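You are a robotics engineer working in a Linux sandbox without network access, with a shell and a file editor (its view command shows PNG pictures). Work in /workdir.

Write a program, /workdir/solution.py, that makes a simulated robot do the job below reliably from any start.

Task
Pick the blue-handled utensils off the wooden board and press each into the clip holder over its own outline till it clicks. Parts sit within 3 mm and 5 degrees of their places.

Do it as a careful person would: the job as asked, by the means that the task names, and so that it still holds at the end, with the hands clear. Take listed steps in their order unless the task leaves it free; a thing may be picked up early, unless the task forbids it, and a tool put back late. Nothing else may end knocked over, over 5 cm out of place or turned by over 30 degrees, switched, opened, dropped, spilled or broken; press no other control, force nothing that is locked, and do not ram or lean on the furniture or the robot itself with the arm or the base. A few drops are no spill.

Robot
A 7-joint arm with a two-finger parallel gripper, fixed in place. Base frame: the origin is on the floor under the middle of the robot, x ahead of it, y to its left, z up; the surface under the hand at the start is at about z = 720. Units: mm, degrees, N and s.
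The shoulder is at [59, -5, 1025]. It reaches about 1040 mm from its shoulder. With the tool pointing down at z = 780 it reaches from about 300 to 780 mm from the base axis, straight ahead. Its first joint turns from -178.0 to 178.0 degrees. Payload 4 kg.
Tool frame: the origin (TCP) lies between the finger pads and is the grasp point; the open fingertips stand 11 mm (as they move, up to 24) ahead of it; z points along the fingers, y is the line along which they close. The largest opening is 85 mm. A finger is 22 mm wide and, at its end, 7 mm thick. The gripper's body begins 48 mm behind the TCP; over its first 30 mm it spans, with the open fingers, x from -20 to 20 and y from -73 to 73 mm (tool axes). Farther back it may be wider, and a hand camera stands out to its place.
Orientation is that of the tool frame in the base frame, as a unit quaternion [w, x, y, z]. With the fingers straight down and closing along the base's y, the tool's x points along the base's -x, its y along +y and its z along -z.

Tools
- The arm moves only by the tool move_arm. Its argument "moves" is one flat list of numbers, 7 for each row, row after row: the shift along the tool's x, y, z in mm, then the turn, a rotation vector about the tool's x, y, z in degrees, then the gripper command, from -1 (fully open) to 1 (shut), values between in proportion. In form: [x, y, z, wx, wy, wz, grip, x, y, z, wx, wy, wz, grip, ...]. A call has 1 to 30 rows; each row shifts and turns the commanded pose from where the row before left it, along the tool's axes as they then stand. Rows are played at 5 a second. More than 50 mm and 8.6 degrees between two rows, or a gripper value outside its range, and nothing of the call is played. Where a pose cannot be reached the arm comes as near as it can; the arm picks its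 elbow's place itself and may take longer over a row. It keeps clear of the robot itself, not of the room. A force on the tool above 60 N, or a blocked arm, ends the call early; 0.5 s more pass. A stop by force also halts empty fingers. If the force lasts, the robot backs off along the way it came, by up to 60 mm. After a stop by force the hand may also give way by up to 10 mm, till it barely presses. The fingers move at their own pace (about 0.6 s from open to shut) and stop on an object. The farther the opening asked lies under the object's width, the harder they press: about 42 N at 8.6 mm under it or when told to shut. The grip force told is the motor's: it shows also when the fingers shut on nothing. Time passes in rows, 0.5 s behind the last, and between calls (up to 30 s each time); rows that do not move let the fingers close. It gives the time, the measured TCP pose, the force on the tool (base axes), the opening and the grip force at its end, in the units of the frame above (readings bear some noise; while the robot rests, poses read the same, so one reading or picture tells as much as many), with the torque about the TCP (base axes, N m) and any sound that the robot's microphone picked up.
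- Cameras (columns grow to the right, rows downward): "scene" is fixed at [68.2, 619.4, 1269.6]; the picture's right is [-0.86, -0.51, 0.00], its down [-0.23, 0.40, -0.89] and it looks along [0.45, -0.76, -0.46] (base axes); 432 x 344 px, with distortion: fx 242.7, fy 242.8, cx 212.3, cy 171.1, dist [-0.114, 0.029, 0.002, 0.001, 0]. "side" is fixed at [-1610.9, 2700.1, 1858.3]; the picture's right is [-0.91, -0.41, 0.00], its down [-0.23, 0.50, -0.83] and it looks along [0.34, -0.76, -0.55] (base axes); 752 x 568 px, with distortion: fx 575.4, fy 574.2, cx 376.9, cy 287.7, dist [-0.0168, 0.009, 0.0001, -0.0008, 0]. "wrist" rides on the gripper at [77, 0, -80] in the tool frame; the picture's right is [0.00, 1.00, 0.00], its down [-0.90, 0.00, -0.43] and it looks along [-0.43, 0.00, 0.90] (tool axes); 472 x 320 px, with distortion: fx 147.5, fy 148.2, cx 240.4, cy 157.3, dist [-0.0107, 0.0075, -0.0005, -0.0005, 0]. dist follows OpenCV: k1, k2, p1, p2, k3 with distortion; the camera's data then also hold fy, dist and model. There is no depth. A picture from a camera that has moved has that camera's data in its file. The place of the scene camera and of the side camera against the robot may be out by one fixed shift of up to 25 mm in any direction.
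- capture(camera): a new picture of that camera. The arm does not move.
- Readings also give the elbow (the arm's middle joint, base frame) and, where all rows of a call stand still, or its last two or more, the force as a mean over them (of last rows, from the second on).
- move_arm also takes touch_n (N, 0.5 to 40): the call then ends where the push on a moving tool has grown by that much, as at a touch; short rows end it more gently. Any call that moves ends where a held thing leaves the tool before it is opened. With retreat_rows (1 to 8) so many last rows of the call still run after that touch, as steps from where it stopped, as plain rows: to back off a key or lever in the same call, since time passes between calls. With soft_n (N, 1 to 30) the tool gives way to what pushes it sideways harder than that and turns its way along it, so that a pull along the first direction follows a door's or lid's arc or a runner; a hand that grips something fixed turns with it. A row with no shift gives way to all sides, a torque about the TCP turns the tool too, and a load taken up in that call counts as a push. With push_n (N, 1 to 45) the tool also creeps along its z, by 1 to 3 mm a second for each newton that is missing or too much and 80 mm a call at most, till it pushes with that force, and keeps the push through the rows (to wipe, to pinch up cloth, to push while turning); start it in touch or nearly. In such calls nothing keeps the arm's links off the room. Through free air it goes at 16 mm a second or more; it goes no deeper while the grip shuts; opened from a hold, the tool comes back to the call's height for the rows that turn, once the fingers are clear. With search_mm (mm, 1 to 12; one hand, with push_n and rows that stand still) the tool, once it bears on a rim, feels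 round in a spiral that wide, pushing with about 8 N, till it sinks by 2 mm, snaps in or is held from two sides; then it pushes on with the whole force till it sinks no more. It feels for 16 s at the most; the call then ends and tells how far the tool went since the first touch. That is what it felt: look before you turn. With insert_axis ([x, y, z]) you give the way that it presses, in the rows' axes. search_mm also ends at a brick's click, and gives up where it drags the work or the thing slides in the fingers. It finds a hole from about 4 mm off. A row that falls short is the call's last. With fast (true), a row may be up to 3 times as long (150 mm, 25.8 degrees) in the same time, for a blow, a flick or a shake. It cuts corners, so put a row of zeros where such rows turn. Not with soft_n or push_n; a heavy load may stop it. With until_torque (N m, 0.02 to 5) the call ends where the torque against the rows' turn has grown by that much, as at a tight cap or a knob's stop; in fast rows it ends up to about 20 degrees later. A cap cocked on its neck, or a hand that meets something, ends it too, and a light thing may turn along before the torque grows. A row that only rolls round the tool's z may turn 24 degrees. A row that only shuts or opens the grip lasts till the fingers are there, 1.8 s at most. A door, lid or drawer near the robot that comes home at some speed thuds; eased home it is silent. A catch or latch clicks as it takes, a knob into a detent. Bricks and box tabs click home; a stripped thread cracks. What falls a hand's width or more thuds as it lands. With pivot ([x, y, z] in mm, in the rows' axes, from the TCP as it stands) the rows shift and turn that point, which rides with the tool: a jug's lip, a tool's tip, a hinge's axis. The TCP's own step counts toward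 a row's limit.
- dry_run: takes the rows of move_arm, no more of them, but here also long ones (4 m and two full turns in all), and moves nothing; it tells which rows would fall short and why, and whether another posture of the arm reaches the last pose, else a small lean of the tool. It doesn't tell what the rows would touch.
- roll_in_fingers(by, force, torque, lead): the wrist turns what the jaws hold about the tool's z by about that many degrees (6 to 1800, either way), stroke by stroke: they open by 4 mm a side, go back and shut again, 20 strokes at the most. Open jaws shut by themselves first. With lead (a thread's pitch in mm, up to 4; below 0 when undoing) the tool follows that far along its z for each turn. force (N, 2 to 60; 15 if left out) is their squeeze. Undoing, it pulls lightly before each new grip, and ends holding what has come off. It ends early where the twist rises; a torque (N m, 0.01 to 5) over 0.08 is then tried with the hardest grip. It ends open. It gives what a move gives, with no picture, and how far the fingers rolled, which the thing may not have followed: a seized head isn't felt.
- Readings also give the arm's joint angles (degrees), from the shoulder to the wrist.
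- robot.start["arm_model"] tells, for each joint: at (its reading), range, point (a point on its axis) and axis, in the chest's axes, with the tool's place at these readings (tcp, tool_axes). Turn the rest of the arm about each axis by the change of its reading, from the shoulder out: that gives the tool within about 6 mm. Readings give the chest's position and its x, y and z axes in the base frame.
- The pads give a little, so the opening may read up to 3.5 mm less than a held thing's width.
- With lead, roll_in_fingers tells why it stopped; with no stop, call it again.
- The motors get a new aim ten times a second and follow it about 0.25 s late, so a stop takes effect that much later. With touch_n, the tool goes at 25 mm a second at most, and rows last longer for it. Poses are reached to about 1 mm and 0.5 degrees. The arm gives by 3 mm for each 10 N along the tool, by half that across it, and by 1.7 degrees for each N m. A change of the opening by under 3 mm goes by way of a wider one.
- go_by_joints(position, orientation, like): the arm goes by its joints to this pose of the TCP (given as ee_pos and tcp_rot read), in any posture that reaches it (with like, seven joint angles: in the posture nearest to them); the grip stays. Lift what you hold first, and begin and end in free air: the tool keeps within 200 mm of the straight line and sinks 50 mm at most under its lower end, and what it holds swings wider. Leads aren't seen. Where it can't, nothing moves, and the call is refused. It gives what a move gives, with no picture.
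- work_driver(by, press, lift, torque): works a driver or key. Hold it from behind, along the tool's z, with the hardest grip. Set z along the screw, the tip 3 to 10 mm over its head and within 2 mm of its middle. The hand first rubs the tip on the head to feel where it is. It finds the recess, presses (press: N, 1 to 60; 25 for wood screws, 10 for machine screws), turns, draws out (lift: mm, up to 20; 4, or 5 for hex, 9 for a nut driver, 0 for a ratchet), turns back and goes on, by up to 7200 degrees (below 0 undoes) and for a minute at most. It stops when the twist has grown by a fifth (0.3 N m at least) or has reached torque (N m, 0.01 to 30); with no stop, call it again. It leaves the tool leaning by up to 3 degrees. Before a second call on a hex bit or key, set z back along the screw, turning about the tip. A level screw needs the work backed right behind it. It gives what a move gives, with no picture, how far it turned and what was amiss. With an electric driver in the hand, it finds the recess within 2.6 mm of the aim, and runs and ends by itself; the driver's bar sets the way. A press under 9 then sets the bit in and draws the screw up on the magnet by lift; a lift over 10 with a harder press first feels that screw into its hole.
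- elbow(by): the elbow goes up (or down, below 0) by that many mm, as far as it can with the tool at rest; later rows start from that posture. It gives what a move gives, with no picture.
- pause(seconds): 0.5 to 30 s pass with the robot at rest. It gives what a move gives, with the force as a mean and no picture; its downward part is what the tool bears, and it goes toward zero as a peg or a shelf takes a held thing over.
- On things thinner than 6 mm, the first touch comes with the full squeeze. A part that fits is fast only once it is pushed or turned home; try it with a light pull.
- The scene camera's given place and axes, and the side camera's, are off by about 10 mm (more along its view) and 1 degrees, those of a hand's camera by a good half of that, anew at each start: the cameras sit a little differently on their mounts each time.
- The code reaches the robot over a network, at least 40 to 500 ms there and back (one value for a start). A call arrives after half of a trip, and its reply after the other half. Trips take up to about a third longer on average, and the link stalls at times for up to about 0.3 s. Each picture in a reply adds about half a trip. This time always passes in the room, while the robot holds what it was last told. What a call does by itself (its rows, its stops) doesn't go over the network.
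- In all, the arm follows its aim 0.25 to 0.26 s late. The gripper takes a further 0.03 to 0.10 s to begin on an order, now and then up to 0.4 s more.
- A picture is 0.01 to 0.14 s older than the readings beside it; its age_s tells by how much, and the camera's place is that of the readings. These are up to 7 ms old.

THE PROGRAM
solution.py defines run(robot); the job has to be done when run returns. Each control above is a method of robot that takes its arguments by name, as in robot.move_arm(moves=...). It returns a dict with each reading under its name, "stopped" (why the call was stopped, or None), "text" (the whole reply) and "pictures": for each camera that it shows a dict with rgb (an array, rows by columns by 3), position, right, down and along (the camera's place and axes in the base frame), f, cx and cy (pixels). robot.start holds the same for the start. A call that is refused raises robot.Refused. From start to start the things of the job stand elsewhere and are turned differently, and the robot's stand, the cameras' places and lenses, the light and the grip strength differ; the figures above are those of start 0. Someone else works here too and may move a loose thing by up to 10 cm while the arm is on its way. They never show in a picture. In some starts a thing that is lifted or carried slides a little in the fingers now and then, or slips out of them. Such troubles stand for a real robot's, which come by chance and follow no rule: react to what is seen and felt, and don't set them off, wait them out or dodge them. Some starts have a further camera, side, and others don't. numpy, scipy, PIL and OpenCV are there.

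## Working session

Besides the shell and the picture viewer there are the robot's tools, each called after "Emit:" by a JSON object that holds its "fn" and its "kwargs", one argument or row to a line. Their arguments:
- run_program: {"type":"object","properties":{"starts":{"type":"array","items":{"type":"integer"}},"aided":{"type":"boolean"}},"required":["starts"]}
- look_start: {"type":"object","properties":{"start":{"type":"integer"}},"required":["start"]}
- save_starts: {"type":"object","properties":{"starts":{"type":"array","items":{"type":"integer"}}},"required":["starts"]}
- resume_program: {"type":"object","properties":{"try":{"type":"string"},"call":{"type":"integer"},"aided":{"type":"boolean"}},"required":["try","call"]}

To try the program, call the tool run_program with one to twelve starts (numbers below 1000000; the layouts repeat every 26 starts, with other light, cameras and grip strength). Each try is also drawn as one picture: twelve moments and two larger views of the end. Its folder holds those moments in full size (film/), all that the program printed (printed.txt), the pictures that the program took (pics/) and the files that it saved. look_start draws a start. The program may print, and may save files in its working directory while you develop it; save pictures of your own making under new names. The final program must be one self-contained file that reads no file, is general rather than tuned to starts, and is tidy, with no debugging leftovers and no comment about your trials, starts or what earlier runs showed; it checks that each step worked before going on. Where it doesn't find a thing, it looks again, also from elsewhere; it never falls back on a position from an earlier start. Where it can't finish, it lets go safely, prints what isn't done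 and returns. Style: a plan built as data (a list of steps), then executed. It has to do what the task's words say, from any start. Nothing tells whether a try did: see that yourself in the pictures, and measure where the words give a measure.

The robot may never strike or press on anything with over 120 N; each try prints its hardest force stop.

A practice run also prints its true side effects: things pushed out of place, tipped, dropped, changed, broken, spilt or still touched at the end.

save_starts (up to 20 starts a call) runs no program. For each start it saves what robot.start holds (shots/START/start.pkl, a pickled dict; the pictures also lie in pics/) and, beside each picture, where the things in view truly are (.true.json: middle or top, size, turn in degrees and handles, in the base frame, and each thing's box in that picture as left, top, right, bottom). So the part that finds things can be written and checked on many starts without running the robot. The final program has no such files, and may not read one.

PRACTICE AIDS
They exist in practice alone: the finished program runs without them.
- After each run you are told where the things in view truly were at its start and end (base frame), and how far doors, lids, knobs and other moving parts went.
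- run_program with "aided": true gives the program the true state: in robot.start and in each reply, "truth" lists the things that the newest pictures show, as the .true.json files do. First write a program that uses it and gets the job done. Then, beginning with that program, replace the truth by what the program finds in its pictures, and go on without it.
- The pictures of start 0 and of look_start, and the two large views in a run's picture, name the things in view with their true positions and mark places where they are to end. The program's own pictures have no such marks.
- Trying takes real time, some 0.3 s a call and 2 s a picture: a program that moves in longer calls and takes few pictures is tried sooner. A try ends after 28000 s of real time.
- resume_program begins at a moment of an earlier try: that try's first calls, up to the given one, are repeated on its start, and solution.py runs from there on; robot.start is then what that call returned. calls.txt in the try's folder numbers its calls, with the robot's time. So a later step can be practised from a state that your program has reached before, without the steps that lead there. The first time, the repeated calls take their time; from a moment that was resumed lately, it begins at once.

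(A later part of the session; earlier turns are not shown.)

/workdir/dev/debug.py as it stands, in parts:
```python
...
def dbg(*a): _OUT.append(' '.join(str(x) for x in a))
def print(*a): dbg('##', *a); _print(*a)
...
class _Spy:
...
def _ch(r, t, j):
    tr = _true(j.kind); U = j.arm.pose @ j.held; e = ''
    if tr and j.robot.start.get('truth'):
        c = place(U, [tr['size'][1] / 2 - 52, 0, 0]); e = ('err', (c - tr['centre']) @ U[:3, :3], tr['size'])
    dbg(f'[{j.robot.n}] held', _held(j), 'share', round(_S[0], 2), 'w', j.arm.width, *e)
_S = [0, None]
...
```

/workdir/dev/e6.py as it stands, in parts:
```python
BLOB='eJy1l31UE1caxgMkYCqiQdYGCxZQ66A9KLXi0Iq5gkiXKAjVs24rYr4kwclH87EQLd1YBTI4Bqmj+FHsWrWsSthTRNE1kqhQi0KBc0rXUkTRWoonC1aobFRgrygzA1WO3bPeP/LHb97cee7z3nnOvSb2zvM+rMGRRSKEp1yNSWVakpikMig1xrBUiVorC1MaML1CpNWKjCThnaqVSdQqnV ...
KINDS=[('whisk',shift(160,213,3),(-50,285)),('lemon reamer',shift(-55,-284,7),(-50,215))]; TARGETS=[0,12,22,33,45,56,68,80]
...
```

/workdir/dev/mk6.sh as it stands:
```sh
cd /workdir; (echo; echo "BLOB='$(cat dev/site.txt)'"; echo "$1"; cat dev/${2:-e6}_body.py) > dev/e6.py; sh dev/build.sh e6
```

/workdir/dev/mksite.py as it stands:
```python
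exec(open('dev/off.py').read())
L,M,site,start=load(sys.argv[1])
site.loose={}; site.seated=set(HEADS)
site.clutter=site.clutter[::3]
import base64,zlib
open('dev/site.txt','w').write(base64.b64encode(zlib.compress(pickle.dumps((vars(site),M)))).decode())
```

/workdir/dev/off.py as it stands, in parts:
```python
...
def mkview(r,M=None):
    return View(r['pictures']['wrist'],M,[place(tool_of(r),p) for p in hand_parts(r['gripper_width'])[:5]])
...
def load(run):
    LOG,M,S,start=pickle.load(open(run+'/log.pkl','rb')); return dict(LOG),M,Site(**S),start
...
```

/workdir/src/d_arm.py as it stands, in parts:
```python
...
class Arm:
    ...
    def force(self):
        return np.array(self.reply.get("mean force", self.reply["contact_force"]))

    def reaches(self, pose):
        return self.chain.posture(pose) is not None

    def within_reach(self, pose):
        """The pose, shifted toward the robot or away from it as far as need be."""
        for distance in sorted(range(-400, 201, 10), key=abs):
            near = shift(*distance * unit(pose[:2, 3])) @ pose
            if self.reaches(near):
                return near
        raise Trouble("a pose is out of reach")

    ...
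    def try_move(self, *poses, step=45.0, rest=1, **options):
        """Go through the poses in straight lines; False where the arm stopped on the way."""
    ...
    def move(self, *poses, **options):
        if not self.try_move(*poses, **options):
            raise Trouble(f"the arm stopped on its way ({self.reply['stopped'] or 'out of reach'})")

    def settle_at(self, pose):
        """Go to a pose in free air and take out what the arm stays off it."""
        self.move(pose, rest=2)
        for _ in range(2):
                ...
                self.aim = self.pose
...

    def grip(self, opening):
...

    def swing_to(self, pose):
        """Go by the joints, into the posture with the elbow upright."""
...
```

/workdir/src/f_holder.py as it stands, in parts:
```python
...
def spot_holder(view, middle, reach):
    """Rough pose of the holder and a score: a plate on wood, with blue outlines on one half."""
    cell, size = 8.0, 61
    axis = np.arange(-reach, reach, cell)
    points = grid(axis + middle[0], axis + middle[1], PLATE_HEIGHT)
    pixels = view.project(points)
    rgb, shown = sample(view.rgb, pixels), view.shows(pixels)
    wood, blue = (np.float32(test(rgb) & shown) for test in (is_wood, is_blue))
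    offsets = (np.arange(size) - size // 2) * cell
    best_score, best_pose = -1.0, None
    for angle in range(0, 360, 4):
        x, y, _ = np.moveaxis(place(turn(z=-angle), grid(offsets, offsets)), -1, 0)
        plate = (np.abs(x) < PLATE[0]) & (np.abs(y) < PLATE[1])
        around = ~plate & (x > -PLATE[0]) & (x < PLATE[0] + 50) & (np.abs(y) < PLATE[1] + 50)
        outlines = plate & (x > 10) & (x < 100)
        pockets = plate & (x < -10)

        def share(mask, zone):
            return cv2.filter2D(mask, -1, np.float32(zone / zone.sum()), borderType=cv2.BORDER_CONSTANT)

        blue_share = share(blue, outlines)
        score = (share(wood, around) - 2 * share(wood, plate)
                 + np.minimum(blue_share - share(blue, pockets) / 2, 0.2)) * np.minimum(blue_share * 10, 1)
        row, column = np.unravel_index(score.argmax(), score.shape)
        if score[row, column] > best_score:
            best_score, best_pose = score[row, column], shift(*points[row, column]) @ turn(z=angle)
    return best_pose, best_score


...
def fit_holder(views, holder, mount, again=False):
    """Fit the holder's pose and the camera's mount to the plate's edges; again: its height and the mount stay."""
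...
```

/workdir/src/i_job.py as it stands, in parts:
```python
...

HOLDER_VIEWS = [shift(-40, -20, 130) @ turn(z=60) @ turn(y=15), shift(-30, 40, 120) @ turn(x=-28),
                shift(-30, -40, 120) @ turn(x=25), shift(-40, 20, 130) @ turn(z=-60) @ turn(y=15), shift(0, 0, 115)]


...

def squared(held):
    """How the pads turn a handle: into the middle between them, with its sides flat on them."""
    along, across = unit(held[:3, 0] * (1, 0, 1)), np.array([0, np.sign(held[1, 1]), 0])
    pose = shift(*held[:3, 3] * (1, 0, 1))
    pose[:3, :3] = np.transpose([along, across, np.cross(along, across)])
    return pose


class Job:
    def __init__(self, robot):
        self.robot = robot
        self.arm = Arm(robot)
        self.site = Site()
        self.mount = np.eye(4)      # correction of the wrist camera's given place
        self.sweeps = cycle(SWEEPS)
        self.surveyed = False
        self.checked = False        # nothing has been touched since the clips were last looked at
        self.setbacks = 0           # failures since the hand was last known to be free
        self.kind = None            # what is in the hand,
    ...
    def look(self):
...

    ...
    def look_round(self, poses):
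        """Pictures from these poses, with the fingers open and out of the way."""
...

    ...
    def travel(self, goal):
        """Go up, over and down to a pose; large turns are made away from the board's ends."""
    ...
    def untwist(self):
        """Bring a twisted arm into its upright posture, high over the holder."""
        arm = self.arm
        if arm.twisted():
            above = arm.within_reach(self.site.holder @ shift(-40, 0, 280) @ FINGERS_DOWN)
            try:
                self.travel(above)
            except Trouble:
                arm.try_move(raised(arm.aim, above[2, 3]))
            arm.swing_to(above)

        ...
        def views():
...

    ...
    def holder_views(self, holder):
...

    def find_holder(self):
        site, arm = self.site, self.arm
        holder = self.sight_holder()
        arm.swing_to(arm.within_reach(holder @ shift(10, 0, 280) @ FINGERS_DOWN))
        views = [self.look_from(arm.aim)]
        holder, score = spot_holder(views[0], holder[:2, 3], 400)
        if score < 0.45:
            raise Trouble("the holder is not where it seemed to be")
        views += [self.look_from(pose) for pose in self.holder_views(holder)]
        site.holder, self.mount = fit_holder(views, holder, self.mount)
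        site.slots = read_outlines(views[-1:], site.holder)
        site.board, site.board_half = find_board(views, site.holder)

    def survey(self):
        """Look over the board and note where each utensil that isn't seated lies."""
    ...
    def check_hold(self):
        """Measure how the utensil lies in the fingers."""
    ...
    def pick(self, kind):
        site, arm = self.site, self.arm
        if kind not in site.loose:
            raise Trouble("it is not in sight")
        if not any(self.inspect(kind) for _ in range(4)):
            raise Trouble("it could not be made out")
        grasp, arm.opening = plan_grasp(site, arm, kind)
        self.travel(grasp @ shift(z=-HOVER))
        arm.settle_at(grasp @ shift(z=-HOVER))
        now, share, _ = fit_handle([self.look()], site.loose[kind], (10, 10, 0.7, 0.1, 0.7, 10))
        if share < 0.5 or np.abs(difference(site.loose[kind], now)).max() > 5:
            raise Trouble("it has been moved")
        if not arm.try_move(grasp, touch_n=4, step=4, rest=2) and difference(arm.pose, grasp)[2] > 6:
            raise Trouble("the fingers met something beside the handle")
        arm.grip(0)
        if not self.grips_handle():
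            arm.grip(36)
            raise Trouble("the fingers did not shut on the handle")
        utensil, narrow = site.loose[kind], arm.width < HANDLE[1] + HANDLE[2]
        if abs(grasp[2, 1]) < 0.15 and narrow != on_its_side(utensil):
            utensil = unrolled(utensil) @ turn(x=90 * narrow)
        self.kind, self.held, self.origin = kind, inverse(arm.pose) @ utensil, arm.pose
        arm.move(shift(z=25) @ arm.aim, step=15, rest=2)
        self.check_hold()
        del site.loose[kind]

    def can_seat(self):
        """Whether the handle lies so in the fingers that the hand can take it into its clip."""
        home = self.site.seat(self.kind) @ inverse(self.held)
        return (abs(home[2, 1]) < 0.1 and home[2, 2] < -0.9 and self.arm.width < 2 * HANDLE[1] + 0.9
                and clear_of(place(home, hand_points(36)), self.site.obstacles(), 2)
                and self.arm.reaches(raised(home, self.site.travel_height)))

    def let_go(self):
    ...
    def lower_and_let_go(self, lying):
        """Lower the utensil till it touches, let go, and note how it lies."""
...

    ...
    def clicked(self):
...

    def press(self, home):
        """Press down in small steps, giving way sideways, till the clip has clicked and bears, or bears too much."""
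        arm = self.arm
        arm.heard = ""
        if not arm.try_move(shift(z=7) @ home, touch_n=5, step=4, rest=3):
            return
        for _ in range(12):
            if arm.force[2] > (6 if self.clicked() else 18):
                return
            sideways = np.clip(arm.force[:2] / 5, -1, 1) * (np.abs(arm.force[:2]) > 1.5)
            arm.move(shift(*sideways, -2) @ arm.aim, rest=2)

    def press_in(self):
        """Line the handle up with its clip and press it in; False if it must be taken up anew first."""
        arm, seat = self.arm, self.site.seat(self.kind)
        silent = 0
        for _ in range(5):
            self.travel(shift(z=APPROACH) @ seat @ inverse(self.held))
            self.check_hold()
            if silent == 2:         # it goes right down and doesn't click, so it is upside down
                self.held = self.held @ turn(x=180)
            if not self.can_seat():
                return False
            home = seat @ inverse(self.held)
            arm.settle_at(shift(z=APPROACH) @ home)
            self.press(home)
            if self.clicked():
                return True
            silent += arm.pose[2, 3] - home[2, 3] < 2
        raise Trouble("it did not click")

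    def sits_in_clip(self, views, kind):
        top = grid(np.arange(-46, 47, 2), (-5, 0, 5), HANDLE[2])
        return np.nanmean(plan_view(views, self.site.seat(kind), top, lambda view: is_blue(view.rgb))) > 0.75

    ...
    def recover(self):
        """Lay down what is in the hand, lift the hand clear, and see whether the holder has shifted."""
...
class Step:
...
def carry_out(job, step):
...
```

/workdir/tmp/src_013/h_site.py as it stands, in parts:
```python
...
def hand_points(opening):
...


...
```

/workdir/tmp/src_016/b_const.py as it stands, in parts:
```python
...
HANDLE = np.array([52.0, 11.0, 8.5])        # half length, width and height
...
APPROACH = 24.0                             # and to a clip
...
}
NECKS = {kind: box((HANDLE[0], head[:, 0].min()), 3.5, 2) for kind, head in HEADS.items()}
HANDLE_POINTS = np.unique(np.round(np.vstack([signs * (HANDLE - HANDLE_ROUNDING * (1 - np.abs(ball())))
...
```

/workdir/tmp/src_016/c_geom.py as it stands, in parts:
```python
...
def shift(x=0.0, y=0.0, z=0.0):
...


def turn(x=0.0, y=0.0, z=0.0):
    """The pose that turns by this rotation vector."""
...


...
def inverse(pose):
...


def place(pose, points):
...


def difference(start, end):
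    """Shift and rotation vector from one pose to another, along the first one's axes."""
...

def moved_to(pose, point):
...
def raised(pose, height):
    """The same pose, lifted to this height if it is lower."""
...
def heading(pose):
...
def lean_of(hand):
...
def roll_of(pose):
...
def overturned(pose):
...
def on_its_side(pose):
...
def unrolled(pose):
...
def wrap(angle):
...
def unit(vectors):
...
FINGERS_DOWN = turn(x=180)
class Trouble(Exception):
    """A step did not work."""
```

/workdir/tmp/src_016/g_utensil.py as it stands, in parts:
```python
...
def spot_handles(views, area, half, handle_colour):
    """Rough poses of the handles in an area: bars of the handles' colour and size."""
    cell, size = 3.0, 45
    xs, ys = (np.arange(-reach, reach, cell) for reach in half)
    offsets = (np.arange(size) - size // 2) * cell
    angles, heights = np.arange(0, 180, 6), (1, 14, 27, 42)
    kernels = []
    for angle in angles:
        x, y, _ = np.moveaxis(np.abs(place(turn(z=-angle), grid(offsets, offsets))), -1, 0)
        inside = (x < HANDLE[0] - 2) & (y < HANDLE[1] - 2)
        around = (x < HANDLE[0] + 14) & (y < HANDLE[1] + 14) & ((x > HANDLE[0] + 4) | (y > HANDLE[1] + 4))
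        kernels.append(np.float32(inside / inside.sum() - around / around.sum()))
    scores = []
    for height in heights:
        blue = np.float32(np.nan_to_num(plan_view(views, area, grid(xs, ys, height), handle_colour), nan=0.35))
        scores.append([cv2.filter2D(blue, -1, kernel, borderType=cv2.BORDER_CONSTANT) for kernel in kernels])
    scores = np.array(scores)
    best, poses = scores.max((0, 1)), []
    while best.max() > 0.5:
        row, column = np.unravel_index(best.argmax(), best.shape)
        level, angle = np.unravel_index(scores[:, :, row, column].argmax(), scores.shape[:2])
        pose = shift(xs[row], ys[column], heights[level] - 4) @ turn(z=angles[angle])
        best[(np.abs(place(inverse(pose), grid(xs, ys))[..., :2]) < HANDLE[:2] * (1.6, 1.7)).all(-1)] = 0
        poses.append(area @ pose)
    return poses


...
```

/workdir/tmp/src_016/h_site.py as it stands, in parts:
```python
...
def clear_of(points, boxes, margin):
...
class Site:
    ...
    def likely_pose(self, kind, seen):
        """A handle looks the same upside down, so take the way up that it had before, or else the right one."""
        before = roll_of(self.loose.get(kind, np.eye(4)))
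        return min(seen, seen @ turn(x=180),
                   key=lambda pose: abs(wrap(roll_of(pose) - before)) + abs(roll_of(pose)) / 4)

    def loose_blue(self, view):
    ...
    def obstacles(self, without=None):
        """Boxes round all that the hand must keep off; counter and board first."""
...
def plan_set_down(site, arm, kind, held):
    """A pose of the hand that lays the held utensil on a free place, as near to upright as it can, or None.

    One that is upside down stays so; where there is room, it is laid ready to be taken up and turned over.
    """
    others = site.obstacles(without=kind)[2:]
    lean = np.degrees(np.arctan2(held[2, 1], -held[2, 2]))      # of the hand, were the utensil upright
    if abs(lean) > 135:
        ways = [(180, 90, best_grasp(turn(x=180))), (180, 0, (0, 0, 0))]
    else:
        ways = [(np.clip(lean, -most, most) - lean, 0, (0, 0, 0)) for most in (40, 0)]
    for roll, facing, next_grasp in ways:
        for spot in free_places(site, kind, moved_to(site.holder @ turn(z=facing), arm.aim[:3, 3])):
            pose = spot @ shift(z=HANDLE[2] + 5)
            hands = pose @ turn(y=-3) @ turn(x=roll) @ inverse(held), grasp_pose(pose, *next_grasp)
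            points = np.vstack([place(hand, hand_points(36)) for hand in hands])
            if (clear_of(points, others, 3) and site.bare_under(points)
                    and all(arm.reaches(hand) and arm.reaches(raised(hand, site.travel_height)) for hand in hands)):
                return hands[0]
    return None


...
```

View /workdir/runs/022_start52/film.png

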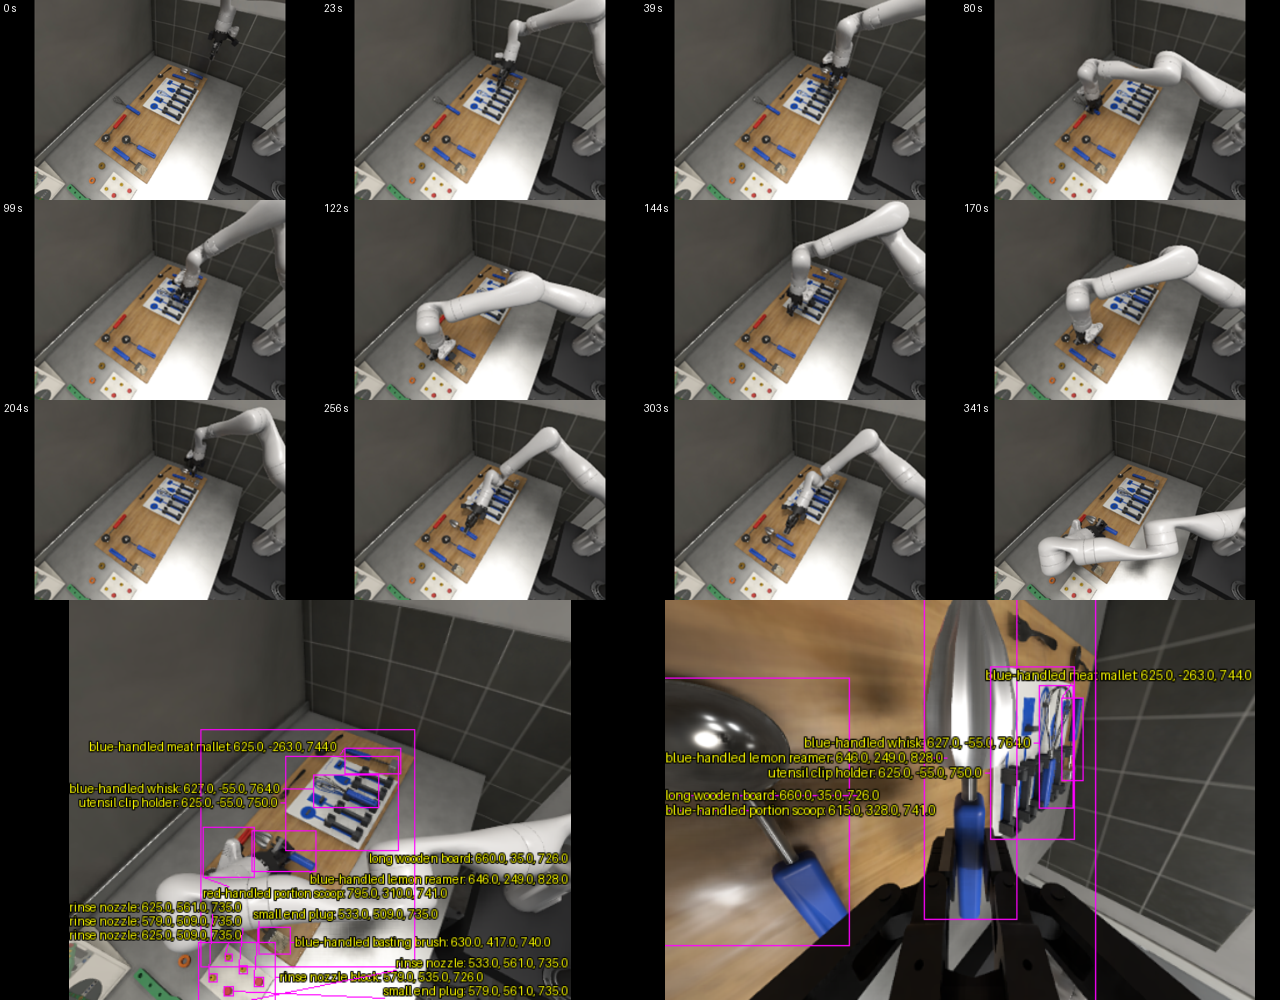

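```bash
cd /workdir; python3 - <<'E'
def sub(fn,a,b):
    s=open(fn).read(); assert s.count(a)==1,(fn,a,s.count(a)); open(fn,'w').write(s.replace(a,b))
f='src/i_job.py'
sub(f,'''        if abs(grasp[2, 1]) < 0.15 and narrow != on_its_side(utensil):
            utensil = unrolled(utensil) @ turn(x=90 * narrow)
        self.kind, self.held, self.origin = kind, inverse(arm.pose) @ utensil, arm.pose
''','''        if narrow != on_its_side(utensil) and (narrow or abs(grasp[2, 1]) < 0.15):
            utensil = unrolled(utensil) @ turn(x=90 * narrow)
        self.kind, self.held, self.origin = kind, inverse(arm.pose) @ utensil, arm.pose
        if narrow:
            self.held = squared(self.held)
''')
sub(f,'''def squared(held):
    """How the pads turn a handle: into the middle between them, with its sides flat on them."""
    along, across = unit(held[:3, 0] * (1, 0, 1)), np.array([0, np.sign(held[1, 1]), 0])
    pose = shift(*held[:3, 3] * (1, 0, 1))
    pose[:3, :3] = np.transpose([along, across, np.cross(along, across)])
    return pose
''','''def squared(held):
    """How the pads turn a handle: into the middle between them, with two of its sides flat on them."""
    along = unit(held[:3, 0] * (1, 0, 1))
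    pose = shift(*held[:3, 3] * (1, 0, 1))
    pose[:3, :3] = np.transpose([along, (0, 1, 0), np.cross(along, (0, 1, 0))])
    return min((pose @ turn(x=roll) for roll in (0, 90, 180, 270)),
               key=lambda option: np.linalg.norm(difference(held, option)[3:]))
''')
sub(f,'''        return (abs(home[2, 1]) < 0.1 and home[2, 2] < -0.9 and self.arm.width < 2 * HANDLE[1] + 0.9
                and clear_of(place(home, hand_points(36)), self.site.obstacles(), 2)
                and self.arm.reaches(raised(home, self.site.travel_height)))
''','''        return (abs(home[2, 1]) < 0.1 and lean_of(home) < 25
                and clear_of(place(home, hand_points(36)), self.site.obstacles(), 2)
                and self.arm.reaches(raised(home, self.site.travel_height)))
''')
a=open(f).read(); i=a.index('    def press_in(self):'); j=a.index('    def sits_in_clip')
open(f,'w').write(a[:i]+'''    def rock(self):
        """Roll the pressed handle a little either way, since the clip takes it only when it is upright."""
        pressed = self.arm.aim @ self.held
        for roll in (7, 14, 21, 0, -7, -14, -21):
            if not self.clicked():
                self.arm.try_move(pressed @ turn(x=roll) @ inverse(self.held), touch_n=15, rest=2)

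    def press_in(self):
        """Line the handle up with its clip and press it in; False if it must be taken up anew first.

        One that goes right down and doesn't click is upside down. One that only goes down askew is held askew.
        """
        arm, silent = self.arm, 0
        for roll in (0, 0, 0, 24, -24):
            seat = self.site.seat(self.kind) @ turn(x=roll)
            self.travel(shift(z=APPROACH) @ seat @ inverse(self.held))
            self.check_hold()
            if not self.can_seat():
                return False
            home = seat @ inverse(self.held)
            arm.settle_at(shift(z=APPROACH) @ home)
            self.press(home)
            down = arm.pose[2, 3] - home[2, 3] < 2
            if down and roll == 0:
                self.rock()
            if self.clicked():
                return True
            silent += down
            if silent == 2 or down and roll:
                self.held = self.held @ turn(x=-45 * np.sign(roll) if roll else 180)
                return False
        raise Trouble("it did not click")

'''+a[j:])
sub('src/h_site.py','for most in (40, 0)]','for most in (55, 40, 0)]')
E
sh dev/build.sh; awk 'length>120{print FILENAME": "FNR}' src/*.py
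cat > dev/e9_body.py <<'E'
import base64,zlib
def run(robot):
    spy=_Spy(robot); job=Job(spy); S,job.mount=pickle.loads(zlib.decompress(base64.b64decode(BLOB))); site=job.site=Site(**S); arm=job.arm
    site.seated=set(SEATED)
    arm.move(raised(arm.aim,site.travel_height+40)); arm.grip(85)
    tr=lambda k:_T['blue-handled '+k].get('tilt',0)
    global best_grasp
    bg=best_grasp
    for kind,lean in KINDS:
        job.survey()
        best_grasp=lambda u:(0,0,0)
        for _ in range(3):
          try:
            job.pick(kind)
            U=site.holder@shift(-30,290,HANDLE[2]+5-7)@turn(y=-3)
            job.travel(shift(z=20)@U@turn(x=lean)@inverse(moved_to(FINGERS_DOWN,job.held[:3,3]))); job.lower_and_let_go(U); job.look()
            break
          except Trouble as e: _print('prep',e); job.setbacks=1; job.recover(); job.survey()
        best_grasp=bg
        _print('PREPARED',kind,tr(kind),spy.n); dbg('PREPARED',kind,tr(kind))
        job.surveyed=False; site.loose.pop(kind,None)
        ok=carry_out(job,Step(kind,Job.stow,(kind,),5)); _print(kind,ok,kind in site.seated,spy.n)
    open('dbg.txt', 'w').write('\n'.join(_OUT) + '\n')
E
sed -i "s/dbg(f'\[{j.robot.n}\] held', _held(j), 'share', round(_S\[0\], 2), 'w', j.arm.width, \*e)/dbg(f'[{j.robot.n}] held', _held(j), 'share', round(_S[0], 2), 'w', j.arm.width, *e, tr.get('tilt', 0) if tr else '')/" dev/debug.py
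python3 dev/mksite.py runs/017_start55; grep "sits\|inspect" runs/017_start55/dbg.txt | head -12;  sh dev/mk6.sh "SEATED=['whisk','basting brush','portion scoop']; KINDS=[('lemon reamer',50)]" e9
```

```text
1386 solution.py
[37] inspect whisk True (-45,270,3 h-179 p-0 r-0) 3s
[60] sits whisk True
[66] inspect basting brush True (44,457,3 h178 p-1 r-0) 2s
[92] sits basting brush True
[97] inspect portion scoop True (-57,381,6 h3 p3 r-0) 1s
[121] sits portion scoop True
[126] inspect lemon reamer True (-55,-284,7 h3 p5 r-0) 2s
[149] sits lemon reamer True
[154] inspect meat mallet True (-34,-214,6 h171 p-4 r-0) 1s
[177] sits meat mallet True
[182] sits basting brush True
[182] sits meat mallet True
1412 solution.py
```

Emit:
{"fn": "resume_program", "kwargs": {
  "try": "017_start55",
  "call": 121,
  "aided": true
}}

```text
start 55: the program ran to its end; ended at 866 s after 474 calls; force stops 0; side effects: clip holder is still touched; blue reamer is still touched; picture: runs/026_start55/film.png
truly, at the start (base frame, mm): blue-handled portion scoop middle [615.0, 378.0, 741.0], turned -87.0 degrees; blue-handled basting brush middle [620.0, 454.0, 740.0], turned 88.0 degrees; blue-handled whisk middle [520.0, 263.0, 742.0], turned 92.0 degrees; blue-handled lemon reamer middle [609.0, -288.0, 749.0], turned -87.0 degrees; blue-handled meat mallet middle [541.0, -211.0, 740.0], turned 81.0 degrees; utensil clip holder middle [625.0, -5.0, 750.0], turned -90.0 degrees; soup spoon middle [795.0, -210.0, 738.0], turned 84.0 degrees
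truly, at the end (base frame, mm): blue-handled portion scoop middle [611.0, 114.0, 758.0], turned -91.0 degrees; blue-handled basting brush middle [614.0, 55.0, 764.0], turned -91.0 degrees; blue-handled whisk middle [623.0, -5.0, 764.0], turned -91.0 degrees; blue-handled lemon reamer middle [601.0, -68.0, 772.0], turned -92.0 degrees; blue-handled meat mallet middle [541.0, -211.0, 740.0], turned 81.0 degrees; utensil clip holder middle [622.0, -6.0, 750.0], turned -91.0 degrees; long wooden board middle [660.0, 85.0, 726.0], turned -90.0 degrees; dessert fork middle [802.0, 40.0, 742.0], turned 93.0 degrees; soup spoon middle [795.0, -210.0, 738.0], turned 84.0 degrees
PREPARED lemon reamer 45 38
lemon reamer: it did not click
lemon reamer: it did not click
lemon reamer: it did not click
lemon reamer: the handle is not between the fingers
lemon reamer: it did not click
lemon reamer False False 474
```

```bash
cd /workdir; r=$(ls -d runs/* | tail -1); echo $r; grep -v "sits\|stop: None  \[" $r/dbg.txt | cut -c1-150
```

```text
runs/026_start55
[19] survey {'mallet': '(-32,-214,5 h171 p-3 r0)', 'reamer': '(-55,-285,6 h2 p5 r-0)'} walls ['(36,-382,-19 h-90 p0 r0)'] board (36,90,-7 h-0 p0 r0) [
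[24] inspect lemon reamer True (-55,-285,7 h2 p5 r-0) 2s
   grasp [ 0.   0.  16.5 -0.   0.   0. ] 36 0s
[32] held [ -0.6   0.  -16.7   0.   -5.7  -0. ] share 1.0 w 22.1 err [-0.1  0.1  0.4] [42.0, 184.0, 42.0] 5
   [34] stop: stopped in row 8: the force on the tool changed by as much a  [594.2 273.6 760.8] F [0.3 0.3 0.6] M [-0.02, 0.08, -0.01] w 22.1 
PREPARED lemon reamer 45
[61] survey {'mallet': '(-33,-213,5 h171 p-4 r0)', 'reamer': '(-30,296,8 h-7 p6 r0)'} walls ['(35,-382,-19 h-90 p0 r0)'] board (35,90,-7 h-0 p0 r0) [1
[66] inspect lemon reamer True (-31,296,6 h-6 p3 r-0) 1s
   grasp [ 0.   0.  16.5 -0.  -0.   0. ] 36 0s
[75] held [  1.1   0.  -13.8  -0.   -4.1  -0. ] share 0.74 w 23.3 err [ 0.2 -0.7  1.3] [42.0, 184.0, 42.0] 45
[77] held [  2.4   0.  -13.   -0.   -2.9  -0. ] share 0.71 w 23.3 err [ 1.8 -0.8  2.4] [42.0, 184.0, 42.0] 42
[91] held [  1.9   0.  -11.4   0.   -3.   -0. ] share 0.64 w 22.9 err [ 1.5 -0.   1.9] [42.0, 184.0, 42.0] 41
[103] held [  2.2   0.  -10.5   0.   -3.5  -0. ] share 0.73 w 22.9 err [ 1.5 -0.3  2.5] [42.0, 184.0, 42.0] 41
[116] held [ 1.6  0.  -9.  -0.  -5.6 -0. ] share 0.63 w 22.9 err [1.3 0.6 4.6] [42.0, 184.0, 42.0] 64
   [119] stop: stopped in row 6: the force on the tool changed by as much a  [563.7 -68.6 782.9] F [ 0.6 -0.5  0.7] M [-0.03, 0.04, -0.02] w 22.9 
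[121] held [ 2.4  0.  -8.6  0.  -3.6 -0. ] share 0.59 w 22.9 err [ 2.6 -0.6  6.5] [42.0, 184.0, 42.0] 16
   [123] stop: stopped in row 6: the force on the tool changed by as much a  [563.3 -59.8 781. ] F [-0.7  1.5 -2. ] M [0.04, 0.07, 0.04] w 22.9 
## lemon reamer: it did not click
   [125] stop: stopped in row 5: the force on the tool changed by as much a  [564.4 217.4 766.1] F [ 0.5  0.2 -0.8] M [0.01, 0.04, 0.0] w 22.9 
[128] set down (-59,221,75 h-0 p-0 r180) 0s
[139] holder again [623.4  -4.9 739. ] -0.2 mount [ 2.  -1.  -7.3 -0.7  0.1  0.4]
[156] survey {'mallet': '(-30,-214,5 h171 p-3 r0)', 'reamer': '(-61,220,9 h-0 p3 r-0)'} walls ['(37,-383,-19 h-90 p0 r0)'] board (36,89,-7 h0 p0 r0) [
[161] inspect lemon reamer True (-62,221,6 h-0 p3 r-0) 1s
   grasp [ 0.   0.  16.5 -0.   0.  -0. ] 36 0s
[170] held [  0.6   0.  -12.9   0.   -5.6  -0. ] share 0.74 w 23.1 err [ 0.8 -0.2  2.2] [42.0, 184.0, 42.0] 45
[172] held [  0.2   0.  -13.1   0.   -4.5  -0. ] share 0.66 w 23.1 err [ 0.2 -0.3  1.7] [42.0, 184.0, 42.0] 44
[184] held [  1.1   0.  -12.4   0.   -4.4  -0. ] share 0.64 w 23.1 err [ 1.  -0.1  1.8] [42.0, 184.0, 42.0] 44
[197] held [  1.    0.  -11.6   0.   -4.3  -0. ] share 0.71 w 23.1 err [1.7 0.  1.4] [42.0, 184.0, 42.0] 44
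[209] held [ 0.3  0.  -8.9  0.  -7.  -0. ] share 0.6 w 22.8 err [1.3 0.5 4.8] [42.0, 184.0, 42.0] 68
   [212] stop: stopped in row 6: the force on the tool changed by as much a  [565.  -69.3 780. ] F [0.8 0.6 1.1] M [0.01, 0.03, -0.01] w 22.8 
[214] held [ 0.9  0.  -9.1 -0.  -6.5 -0. ] share 0.69 w 22.8 err [1.8 0.1 4.4] [42.0, 184.0, 42.0] 20
## lemon reamer: it did not click
   [227] stop: stopped in row 8: the force on the tool changed by as much a  [568.2 316.9 760.2] F [ 0.4 -0.1 -0.4] M [0.0, 0.0, 0.04] w 22.8 
[230] set down (-54,321,68 h-0 p-4 r180) 0s
[241] holder again [622.6  -5.  739. ] -0.4 mount [ 2.  -1.  -7.3 -0.7  0.1  0.4]
[262] survey {'mallet': '(-29,-213,5 h172 p-4 r0)', 'reamer': '(-60,322,8 h0 p4 r90)'} walls ['(40,-382,-19 h-90 p0 r0)'] board (37,90,-7 h0 p0 r0) [1
[267] inspect lemon reamer True (-60,322,6 h-0 p3 r-0) 1s
   grasp [ 0.   0.  16.5 -0.   0.   0. ] 36 0s
[276] held [  1.    0.  -12.5   0.   -4.6  -0. ] share 0.71 w 23.1 err [ 0.  -0.1  1.8] [42.0, 184.0, 42.0] 45
[278] held [  1.8   0.  -11.8   0.   -3.9  -0. ] share 0.67 w 23.1 err [1.6 0.1 1.5] [42.0, 184.0, 42.0] 45
   [282] stop: stopped in row 6: the force on the tool changed by as much a  [562.  -64.5 786.6] F [-0.3 -0.1 -2.5] M [-0.05, 0.02, 0.01] w 23.1 
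[284] held [  1.4   0.  -12.4   0.   -4.7  -0. ] share 0.69 w 23.1 err [ 0.3 -0.   1.5] [42.0, 184.0, 42.0] 45
[297] held [  1.1   0.  -11.8   0.   -5.   -0. ] share 0.67 w 23.1 err [ 0.6 -0.   0.9] [42.0, 184.0, 42.0] 45
[311] held [ 0.6  0.  -9.   0.  -7.4 -0. ] share 0.64 w 23.1 err [0.4 0.1 4.3] [42.0, 184.0, 42.0] 69
   [314] stop: stopped in row 6: the force on the tool changed by as much a  [562.3 -69.1 779.2] F [-0.2  0.9  0.8] M [0.0, 0.0, -0.03] w 23.1 
[316] held [ 1.7  0.  -8.6  0.  -5.2 -0. ] share 0.63 w 22.9 err [ 2.2 -0.2  3.7] [42.0, 184.0, 42.0] 19
## lemon reamer: it did not click
   [328] stop: stopped in row 6: the force on the tool changed by as much a  [563.9 215.5 760.4] F [-0.2  0.   0.2] M [-0.01, -0.03, 0.04] w 22.9 
[331] set down (-59,220,70 h0 p-2 r180) 0s
[342] holder again [622.1  -5.  739. ] -0.6 mount [ 2.  -1.  -7.3 -0.7  0.1  0.4]
[359] survey {'mallet': '(-28,-214,5 h172 p-3 r0)', 'reamer': '(-62,219,9 h0 p3 r-0)'} walls ['(41,-382,-19 h-90 p0 r0)'] board (37,90,-7 h0 p0 r0) [1
[364] inspect lemon reamer True (-64,220,6 h-0 p3 r-0) 2s
   grasp [ 0.   0.  16.5 -0.  -0.  -0. ] 36 0s
## lemon reamer: the handle is not between the fingers
[383] holder again [622.1  -5.2 739. ] -0.5 mount [ 2.  -1.  -7.3 -0.7  0.1  0.4]
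[404] survey {'mallet': '(-28,-213,5 h172 p-4 r0)', 'reamer': '(-67,222,8 h-1 p4 r0)'} walls ['(41,-382,-19 h-89 p0 r0)', '(31,687,-19 h91 p0 r0)'] bo
[409] inspect lemon reamer True (-68,221,6 h-1 p3 r0) 1s
   grasp [-0.   0.  16.5 -0.   0.  -0. ] 36 0s
[418] held [  1.1   0.  -13.5  -0.   -6.1  -0. ] share 0.72 w 23.2 err [ 1.  -0.1  2. ] [42.0, 184.0, 42.0] 46
[420] held [  1.4   0.  -13.4  -0.   -4.3  -0. ] share 0.59 w 23.2 err [ 0.4 -0.3  1.9] [42.0, 184.0, 42.0] 46
[432] held [  1.4   0.  -12.6   0.   -4.5  -0. ] share 0.63 w 23.2 err [1.2 0.  1.7] [42.0, 184.0, 42.0] 46
[445] held [  0.9   0.  -12.1   0.   -5.   -0. ] share 0.67 w 23.2 err [0.5 0.4 1.6] [42.0, 184.0, 42.0] 45
[458] held [  0.3   0.  -10.4   0.   -5.4  -0. ] share 0.5 w 23.2 err [-0.1 -0.3  2.3] [42.0, 184.0, 42.0] 69
[470] held [ 1.1  0.  -9.8  0.  -6.5 -0. ] share 0.66 w 23.2 err [1.3 0.  3. ] [42.0, 184.0, 42.0] 21
   [474] stop: stopped in row 6: the force on the tool changed by as much a  [562.1 -61.9 783.4] F [-0.1 -0.1  0.5] M [0.0, 0.05, -0.01] w 23.2 
## lemon reamer: it did not click
```

```bash
cd /workdir; ls runs/026_start55/pics | sed -n '1,400p' | grep png | tr '\n' ' ' | cut -c1-1500; cat runs/026_start55/pics/$(ls runs/026_start55/pics | grep "wrist.json" | sed -n 20p) | head -c 700; echo; sed -n '120,125p' runs/026_start55/calls.txt
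```

```text
144_wrist.png 150_wrist.png 152_wrist.png 154_wrist.png 157_wrist.png 159_wrist.png 161_wrist.png 163_wrist.png 165_wrist.png 169_wrist.png 171_wrist.png 175_wrist.png 180_wrist.png 187_wrist.png 192_wrist.png 194_wrist.png 196_wrist.png 199_wrist.png 201_wrist.png 203_wrist.png 205_wrist.png 207_wrist.png 209_wrist.png 211_wrist.png 215_wrist.png 217_wrist.png 222_wrist.png 226_wrist.png 229_wrist.png 244_wrist.png 256_wrist.png 270_wrist.png 276_wrist.png 286_wrist.png 288_wrist.png 291_wrist.png 293_wrist.png 295_wrist.png 298_wrist.png 300_wrist.png 302_wrist.png 304_wrist.png 306_wrist.png 308_wrist.png 311_wrist.png 313_wrist.png 316_wrist.png 318_wrist.png 324_wrist.png 328_wrist.png 330_wrist.png 343_wrist.png 356_wrist.png 369_wrist.png 374_wrist.png 394_wrist.png 396_wrist.png 398_wrist.png 400_wrist.png 403_wrist.png 406_wrist.png 408_wrist.png 410_wrist.png 412_wrist.png 414_wrist.png 416_wrist.png 418_wrist.png 420_wrist.png 422_wrist.png 424_wrist.png 428_wrist.png 430_wrist.png 435_wrist.png 439_wrist.png 441_wrist.png 447_wrist.png 461_wrist.png 475_wrist.png 481_wrist.png 499_wrist.png 501_wrist.png 503_wrist.png 506_wrist.png 508_wrist.png 511_wrist.png 513_wrist.png 515_wrist.png 517_wrist.png 519_wrist.png 521_wrist.png 523_wrist.png 525_wrist.png 528_wrist.png 530_wrist.png 534_wrist.png 542_wrist.png 544_wrist.png 546_wrist.png 548_wrist.png 550_wrist.png 553_wrist.png 555_wrist.png 557_wrist.png 559_wrist.png 562_wrist.png 564_wrist.png 566_wrist.png 56
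{"position": [679.5, -277.7, 985.5], "right": [0.0015, -1.0, -0.004], "down": [-0.9714, -0.0024, 0.2376], "along": [-0.2376, 0.0035, -0.9714], "f": 147.5, "cx": 240.4, "cy": 157.3, "fy": 148.2, "dist": [-0.0107, 0.0075, -0.0005, -0.0005, 0], "model": "radial", "age_s": 0.071}
120 195.0 s move_arm
121 195.1 s capture
122 196.3 s move_arm
123 197.0 s move_arm
124 199.9 s move_arm
125 200.6 s move_arm
```

```bash
cd /workdir; python3 - <<'E'
def sub(fn,a,b):
    s=open(fn).read(); assert s.count(a)==1,(fn,a,s.count(a)); open(fn,'w').write(s.replace(a,b))
f='src/i_job.py'
sub(f,'''        utensil, narrow = site.loose[kind], arm.width < HANDLE[1] + HANDLE[2]
        if narrow != on_its_side(utensil) and (narrow or abs(grasp[2, 1]) < 0.15):
            utensil = unrolled(utensil) @ turn(x=90 * narrow)
        self.kind, self.held, self.origin = kind, inverse(arm.pose) @ utensil, arm.pose
        if narrow:
            self.held = squared(self.held)
''','''        self.kind, self.origin = kind, arm.pose
        self.held = as_gripped(kind, site.loose[kind], arm.pose, arm.width)
''')
sub(f,'''

class Job:''','''

def as_gripped(kind, utensil, hand, width):
    """The utensil's pose in the tool frame, with its roll put right by the width that the fingers find.

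    A roll of unknown sign is always taken to be negative, so that laying it down rolls it on, never back.
    """
    if width < HANDLE[1] + HANDLE[2]:
        return squared(inverse(hand) @ unrolled(utensil) @ turn(x=-90))
    if abs(hand[2, 1]) < 0.15:
        if kind in RIBBED and width > 2 * HANDLE[1] + 1:
            utensil = unrolled(utensil) @ turn(x=-45)
        elif on_its_side(utensil):
            utensil = unrolled(utensil)
    return inverse(hand) @ utensil


class Job:''')
a=open(f).read(); i=a.index('    def press_in(self):'); j=a.index('    def sits_in_clip')
open(f,'w').write(a[:i]+'''    def press_in(self):
        """Line the handle up with its clip and press it in; False if it must be taken up anew first."""
        arm, seat = self.arm, self.site.seat(self.kind)
        silent = 0
        for _ in range(4):
            self.travel(shift(z=APPROACH) @ seat @ inverse(self.held))
            self.check_hold()
            if not self.can_seat():
                return False
            home = seat @ inverse(self.held)
            arm.settle_at(shift(z=APPROACH) @ home)
            self.press(home)
            if not self.clicked() and arm.pose[2, 3] < home[2, 3] + 2:
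                self.rock()
                silent += 1
            if self.clicked():
                return True
            if silent == 2:         # it goes right down and doesn't click, so it is upside down
                self.held = self.held @ turn(x=180)
                return False
        if self.kind in RIBBED:
            self.held = self.held @ turn(x=-45)
        raise Trouble("it did not click")

'''+a[j:])
sub(f,'''            if arm.force[2] > (6 if self.clicked() else 18):
                return
''','''            if arm.force[2] > (6 if self.clicked() else 18):
                return
            if arm.pose[2, 3] < home[2, 3] - 5 and not self.clicked():
                raise Trouble("its clip is not where it was")
''')
sub(f,'''            above = arm.within_reach(self.site.holder @ shift(-40, 0, 280) @ FINGERS_DOWN)
''','''            above = self.holder_views(self.site.holder)[0]
''')
sub(f,'''HOLDER_VIEWS = [shift(-40, -20, 130) @ turn(z=60) @ turn(y=15), shift(-30, 40, 120) @ turn(x=-28),
                shift(-30, -40, 120) @ turn(x=25), shift(-40, 20, 130) @ turn(z=-60) @ turn(y=15), shift(0, 0, 115)]
''','''HOLDER_VIEWS = [shift(10, 0, 280),
                shift(-40, -20, 130) @ turn(z=60) @ turn(y=15),
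                shift(-30, 40, 120) @ turn(x=-28),
                shift(-30, -40, 120) @ turn(x=25),
                shift(-40, 20, 130) @ turn(z=-60) @ turn(y=15),
                shift(0, 0, 115)]
''')
sub(f,'''        arm.swing_to(arm.within_reach(holder @ shift(10, 0, 280) @ FINGERS_DOWN))
''','''        arm.swing_to(self.holder_views(holder)[0])
''')
sub(f,'''for pose in self.holder_views(holder)]
        site.holder''','''for pose in self.holder_views(holder)[1:]]
        site.holder''')
sub('src/h_site.py','''        before = roll_of(self.loose.get(kind, np.eye(4)))
        return min(seen, seen @ turn(x=180),
                   key=lambda pose: abs(wrap(roll_of(pose) - before)) + abs(roll_of(pose)) / 4)
''','''        roll = -90 if on_its_side(seen) else 180 * overturned(self.loose.get(kind, np.eye(4)))
        return unrolled(seen) @ turn(x=roll)
''')
sub('src/b_const.py','''NECKS = {''','''RIBBED = {"lemon reamer"}                   # its ribs let it rest at every eighth of a turn
NECKS = {''')
E
sh dev/build.sh; awk 'length>120{print FILENAME": "FNR}' src/*.py
cat > tmp/t4.py <<'E'
exec(open('dev/off.py').read())
rng=np.random.default_rng(0)
for run in ['runs/017_start52','runs/017_start65','runs/017_start53']:
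    L,M,site,start=load(run)
    ns=[n for n in L if n<=15 and 'wrist' in L[n]['pictures']][-6:]
    for k in range(5):
        a=rng.uniform(0,2*np.pi); g=site.holder@shift(100*np.cos(a),100*np.sin(a))@turn(z=rng.uniform(-12,12))
        vs=[mkview(L[n],M) for n in ns]
        try: h,_=fit_holder(vs,g,M,again=True); print(run,difference(site.holder,g)[[0,1,5]],difference(site.holder,h))
        except Trouble as e: print(run,difference(site.holder,g)[[0,1,5]],e)
E
python3 tmp/t4.py
```

```text
1401 solution.py
runs/017_start52 [-65.2 -75.8  -5.5] the holder's plate does not show clearly
runs/017_start52 [ 96.7  25.5 -11.6] the holder's plate does not show clearly
runs/017_start52 [ 38.7 -92.2   9.9] [-0.  0.  0.  0.  0. -0.]
runs/017_start52 [-78.4 -62.1   5.5] the holder's plate does not show clearly
runs/017_start52 [-96.3 -27.1  10.4] [-0.  0.  0.  0.  0. -0.]
runs/017_start65 [ 40.2 -91.6 -11.9] [ 0. -0.  0.  0.  0.  0.]
runs/017_start65 [ 62.5 -78.1 -11.2] [ 0. -0.  0.  0.  0.  0.]
runs/017_start65 [-12.7 -99.2  -7.8] [ 0. -0.  0.  0.  0.  0.]
runs/017_start65 [ 65.3 -75.8   1. ] the holder's plate does not show clearly
runs/017_start65 [-30.7  95.2  -1.9] [ 0. -0.  0.  0.  0.  0.]
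runs/017_start53 [98.4 17.7 -9. ] the holder's plate does not show clearly
runs/017_start53 [-47.8 -87.8   3.5] [ 0.1 -0.4 -0.   0.   0.  -0. ]
runs/017_start53 [-74.9 -66.3  -2.8] the holder's plate does not show clearly
runs/017_start53 [100.   -1.8  11.5] the holder's plate does not show clearly
runs/017_start53 [-39.4 -91.9   3.6] [ 0.1 -0.4 -0.   0.   0.  -0. ]
```

```bash
cd /workdir; ls runs | tail -3; sed -n '1,30p' src/f_holder.py | head -5; grep -n "def fit_holder" -A32 src/f_holder.py; grep -n "def find_holder" -A14 src/i_job.py; grep -n "def recover" -A17 src/i_job.py
```

```text
024_start52
025_start52
026_start55

# ---------------------------------------------------------------- finding the holder

def spot_holder(view, middle, reach):
    """Rough pose of the holder and a score: a plate on wood, with blue outlines on one half."""
48:def fit_holder(views, holder, mount, again=False):
49-    """Fit the holder's pose and the camera's mount to the plate's edges; again: its height and the mount stay."""
50-    def unpack(values):
51-        return holder @ shift(*values[:3]) @ turn(z=values[3]), mount @ nudge(values[4:])
52-
53-    stiffness = np.r_[0.002, 0.002, 0.01, 0.002, [0.03] * 3, [0.3] * 3]
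54-    if again:
55-        stiffness[2] = stiffness[4:] = 1000
56-    values = np.zeros(10)
57-    for reach in (40, 24, 12, 6, 3, 2):
58-        pose, fitted_mount = unpack(values)
59-        for view in views:
60-            view.mount = fitted_mount
61-        edges = [plate_edges(view, pose, reach) for view in views]
62-
63-        def misses(values):
64-            pose, fitted_mount = unpack(values)
65-            return np.concatenate([((view.project(place(pose, points), fitted_mount) - found) * normals).sum(1)
66-                                   for view, (points, found, normals) in zip(views, edges)])
67-
68-        values = least_squares(lambda v: np.r_[misses(v), v * stiffness], values,
69-                               loss="soft_l1", f_scale=0.3, x_scale="jac").x
70-    pose, fitted_mount = unpack(values)
71-    for view in views:
72-        view.mount = fitted_mount
73-    fitting = np.concatenate([points for points, _, _ in edges])[np.abs(misses(values)) < 0.8]
74-    if min((np.abs(fitting[:, axis]) > PLATE[axis] - 0.1).sum() for axis in (0, 1)) < 12 * len(views):
75-        raise Trouble("the holder's plate does not show clearly")
76-    return pose, fitted_mount
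77-
78-
79-def read_outlines(views, holder):
80-    """The slot of each kind of utensil, from the shapes that are printed on the plate."""
128:    def find_holder(self):
129-        site, arm = self.site, self.arm
130-        holder = self.sight_holder()
131-        arm.swing_to(self.holder_views(holder)[0])
132-        views = [self.look_from(arm.aim)]
133-        holder, score = spot_holder(views[0], holder[:2, 3], 400)
134-        if score < 0.45:
135-            raise Trouble("the holder is not where it seemed to be")
136-        views += [self.look_from(pose) for pose in self.holder_views(holder)[1:]]
137-        site.holder, self.mount = fit_holder(views, holder, self.mount)
138-        site.slots = read_outlines(views[-1:], site.holder)
139-        site.board, site.board_half = find_board(views, site.holder)
140-
141-    def survey(self):
142-        """Look over the board and note where each utensil that isn't seated lies."""
357:    def recover(self):
358-        """Lay down what is in the hand, lift the hand clear, and see whether the holder has shifted."""
359-        site, holding = self.site, self.kind and self.grips_handle()
360-        if holding and self.setbacks < 4:
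361-            if self.setbacks > 1:
362-                self.untwist()
363-            self.set_down()
364-        elif holding:
365-            self.lower_and_let_go(levelled(self.arm.pose @ self.held))
366-        elif self.kind or self.arm.opening < FULL_OPENING:
367-            self.let_go()
368-        self.setbacks, self.surveyed = 0, False
369-        if site.board is not None:
370-            self.untwist()
371-            views = self.look_round(self.holder_views(site.holder))
372-            site.holder, _ = fit_holder(views, site.holder, self.mount, again=True)
373-
374-
```

```bash
cd /workdir; python3 - <<'E'
def sub(fn,a,b):
    s=open(fn).read(); assert s.count(a)==1,(fn,a,s.count(a)); open(fn,'w').write(s.replace(a,b))
f='src/f_holder.py'
sub(f,'def spot_holder(view, middle, reach):','def spot_holder(view, middle, reach, angles=range(0, 360, 4)):')
sub(f,'    for angle in range(0, 360, 4):','    for angle in angles:')
sub(f,'''def read_outlines(''','''def refit_holder(views, holder, mount):
    """The holder's pose after it may have slid on the board; the first view is from high above."""
    try:
        return fit_holder(views, holder, mount, again=True)[0]
    except Trouble:
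        rough, _ = spot_holder(views[0], holder[:2, 3], 400, heading(holder) + np.arange(-40, 41, 4))
        return fit_holder(views, moved_to(rough, [*rough[:2, 3], holder[2, 3]]), mount, again=True)[0]


def read_outlines(''')
sub('src/i_job.py','''            views = self.look_round(self.holder_views(site.holder))
            site.holder, _ = fit_holder(views, site.holder, self.mount, again=True)
''','''            site.holder = refit_holder(self.look_round(self.holder_views(site.holder)), site.holder, self.mount)
''')
E
sed -i 's/try: h,_=fit_holder(vs,g,M,again=True)/try: h=refit_holder(vs,g,M)/' tmp/t4.py; python3 tmp/t4.py; awk 'length>120{print FILENAME": "FNR}' src/*.py
sed -i "s/    open('dbg.txt', 'w').write('\\\\n'.join(_OUT) + '\\\\n')/&; pickle.dump((_LOG, job.mount, vars(site), {k: v for k, v in robot.start.items() if k != 'pictures'}), open('log.pkl', 'wb'))/" dev/e9_body.py; tail -1 dev/e9_body.py; sh dev/mk6.sh "SEATED=['whisk','basting brush','portion scoop']; KINDS=[('lemon reamer',50)]" e9
```

```text
runs/017_start52 [-65.2 -75.8  -5.5] [-0.  0.  0.  0.  0. -0.]
runs/017_start52 [ 96.7  25.5 -11.6] [-0.  0.  0.  0.  0. -0.]
runs/017_start52 [ 38.7 -92.2   9.9] [-0.  0.  0.  0.  0. -0.]
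runs/017_start52 [-78.4 -62.1   5.5] [-0.  0.  0.  0.  0. -0.]
runs/017_start52 [-96.3 -27.1  10.4] [-0.  0.  0.  0.  0. -0.]
runs/017_start65 [ 40.2 -91.6 -11.9] [ 0. -0.  0.  0.  0.  0.]
runs/017_start65 [ 62.5 -78.1 -11.2] [ 0. -0.  0.  0.  0.  0.]
runs/017_start65 [-12.7 -99.2  -7.8] [ 0. -0.  0.  0.  0.  0.]
runs/017_start65 [ 65.3 -75.8   1. ] [ 0. -0.  0.  0.  0.  0.]
runs/017_start65 [-30.7  95.2  -1.9] [ 0. -0.  0.  0.  0.  0.]
runs/017_start53 [98.4 17.7 -9. ] [ 0.1 -0.4 -0.   0.   0.  -0. ]
runs/017_start53 [-47.8 -87.8   3.5] [ 0.1 -0.4 -0.   0.   0.  -0. ]
runs/017_start53 [-74.9 -66.3  -2.8] [ 0.1 -0.4 -0.   0.   0.  -0. ]
runs/017_start53 [100.   -1.8  11.5] [ 0.1 -0.4 -0.   0.   0.  -0. ]
runs/017_start53 [-39.4 -91.9   3.6] [ 0.1 -0.4 -0.   0.   0.  -0. ]
    open('dbg.txt', 'w').write('\n'.join(_OUT) + '\n'); pickle.dump((_LOG, job.mount, vars(site), {k: v for k, v in robot.start.items() if k != 'pictures'}), open('log.pkl', 'wb'))
1435 solution.py
```

Emit:
{"fn": "resume_program", "kwargs": {
  "try": "017_start55",
  "call": 121,
  "aided": true
}}

```text
start 55: the program ran to its end; ended at 458 s after 174 calls; force stops 0; side effects: none; picture: runs/027_start55/film.png
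truly, at the start (base frame, mm): blue-handled portion scoop middle [615.0, 378.0, 741.0], turned -87.0 degrees; blue-handled basting brush middle [620.0, 454.0, 740.0], turned 88.0 degrees; blue-handled whisk middle [520.0, 263.0, 742.0], turned 92.0 degrees; blue-handled lemon reamer middle [609.0, -288.0, 749.0], turned -87.0 degrees; blue-handled meat mallet middle [541.0, -211.0, 740.0], turned 81.0 degrees; utensil clip holder middle [625.0, -5.0, 750.0], turned -90.0 degrees; soup spoon middle [795.0, -210.0, 738.0], turned 84.0 degrees
truly, at the end (base frame, mm): blue-handled portion scoop middle [612.0, 115.0, 758.0], turned -90.0 degrees; blue-handled basting brush middle [617.0, 55.0, 764.0], turned -90.0 degrees; blue-handled whisk middle [626.0, -5.0, 764.0], turned -90.0 degrees; blue-handled lemon reamer middle [605.0, -65.0, 764.0], turned -90.0 degrees; blue-handled meat mallet middle [541.0, -211.0, 740.0], turned 81.0 degrees; utensil clip holder middle [625.0, -5.0, 750.0], turned -90.0 degrees; long wooden board middle [660.0, 85.0, 726.0], turned -90.0 degrees; dessert fork middle [802.0, 40.0, 742.0], turned 93.0 degrees; soup spoon middle [795.0, -210.0, 738.0], turned 84.0 degrees
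PREPARED lemon reamer 27 39
lemon reamer: the arm stopped on its way (stopped in row 7: the held thing left the tool; the commanded pose is now the measured one)
lemon reamer True True 174
```

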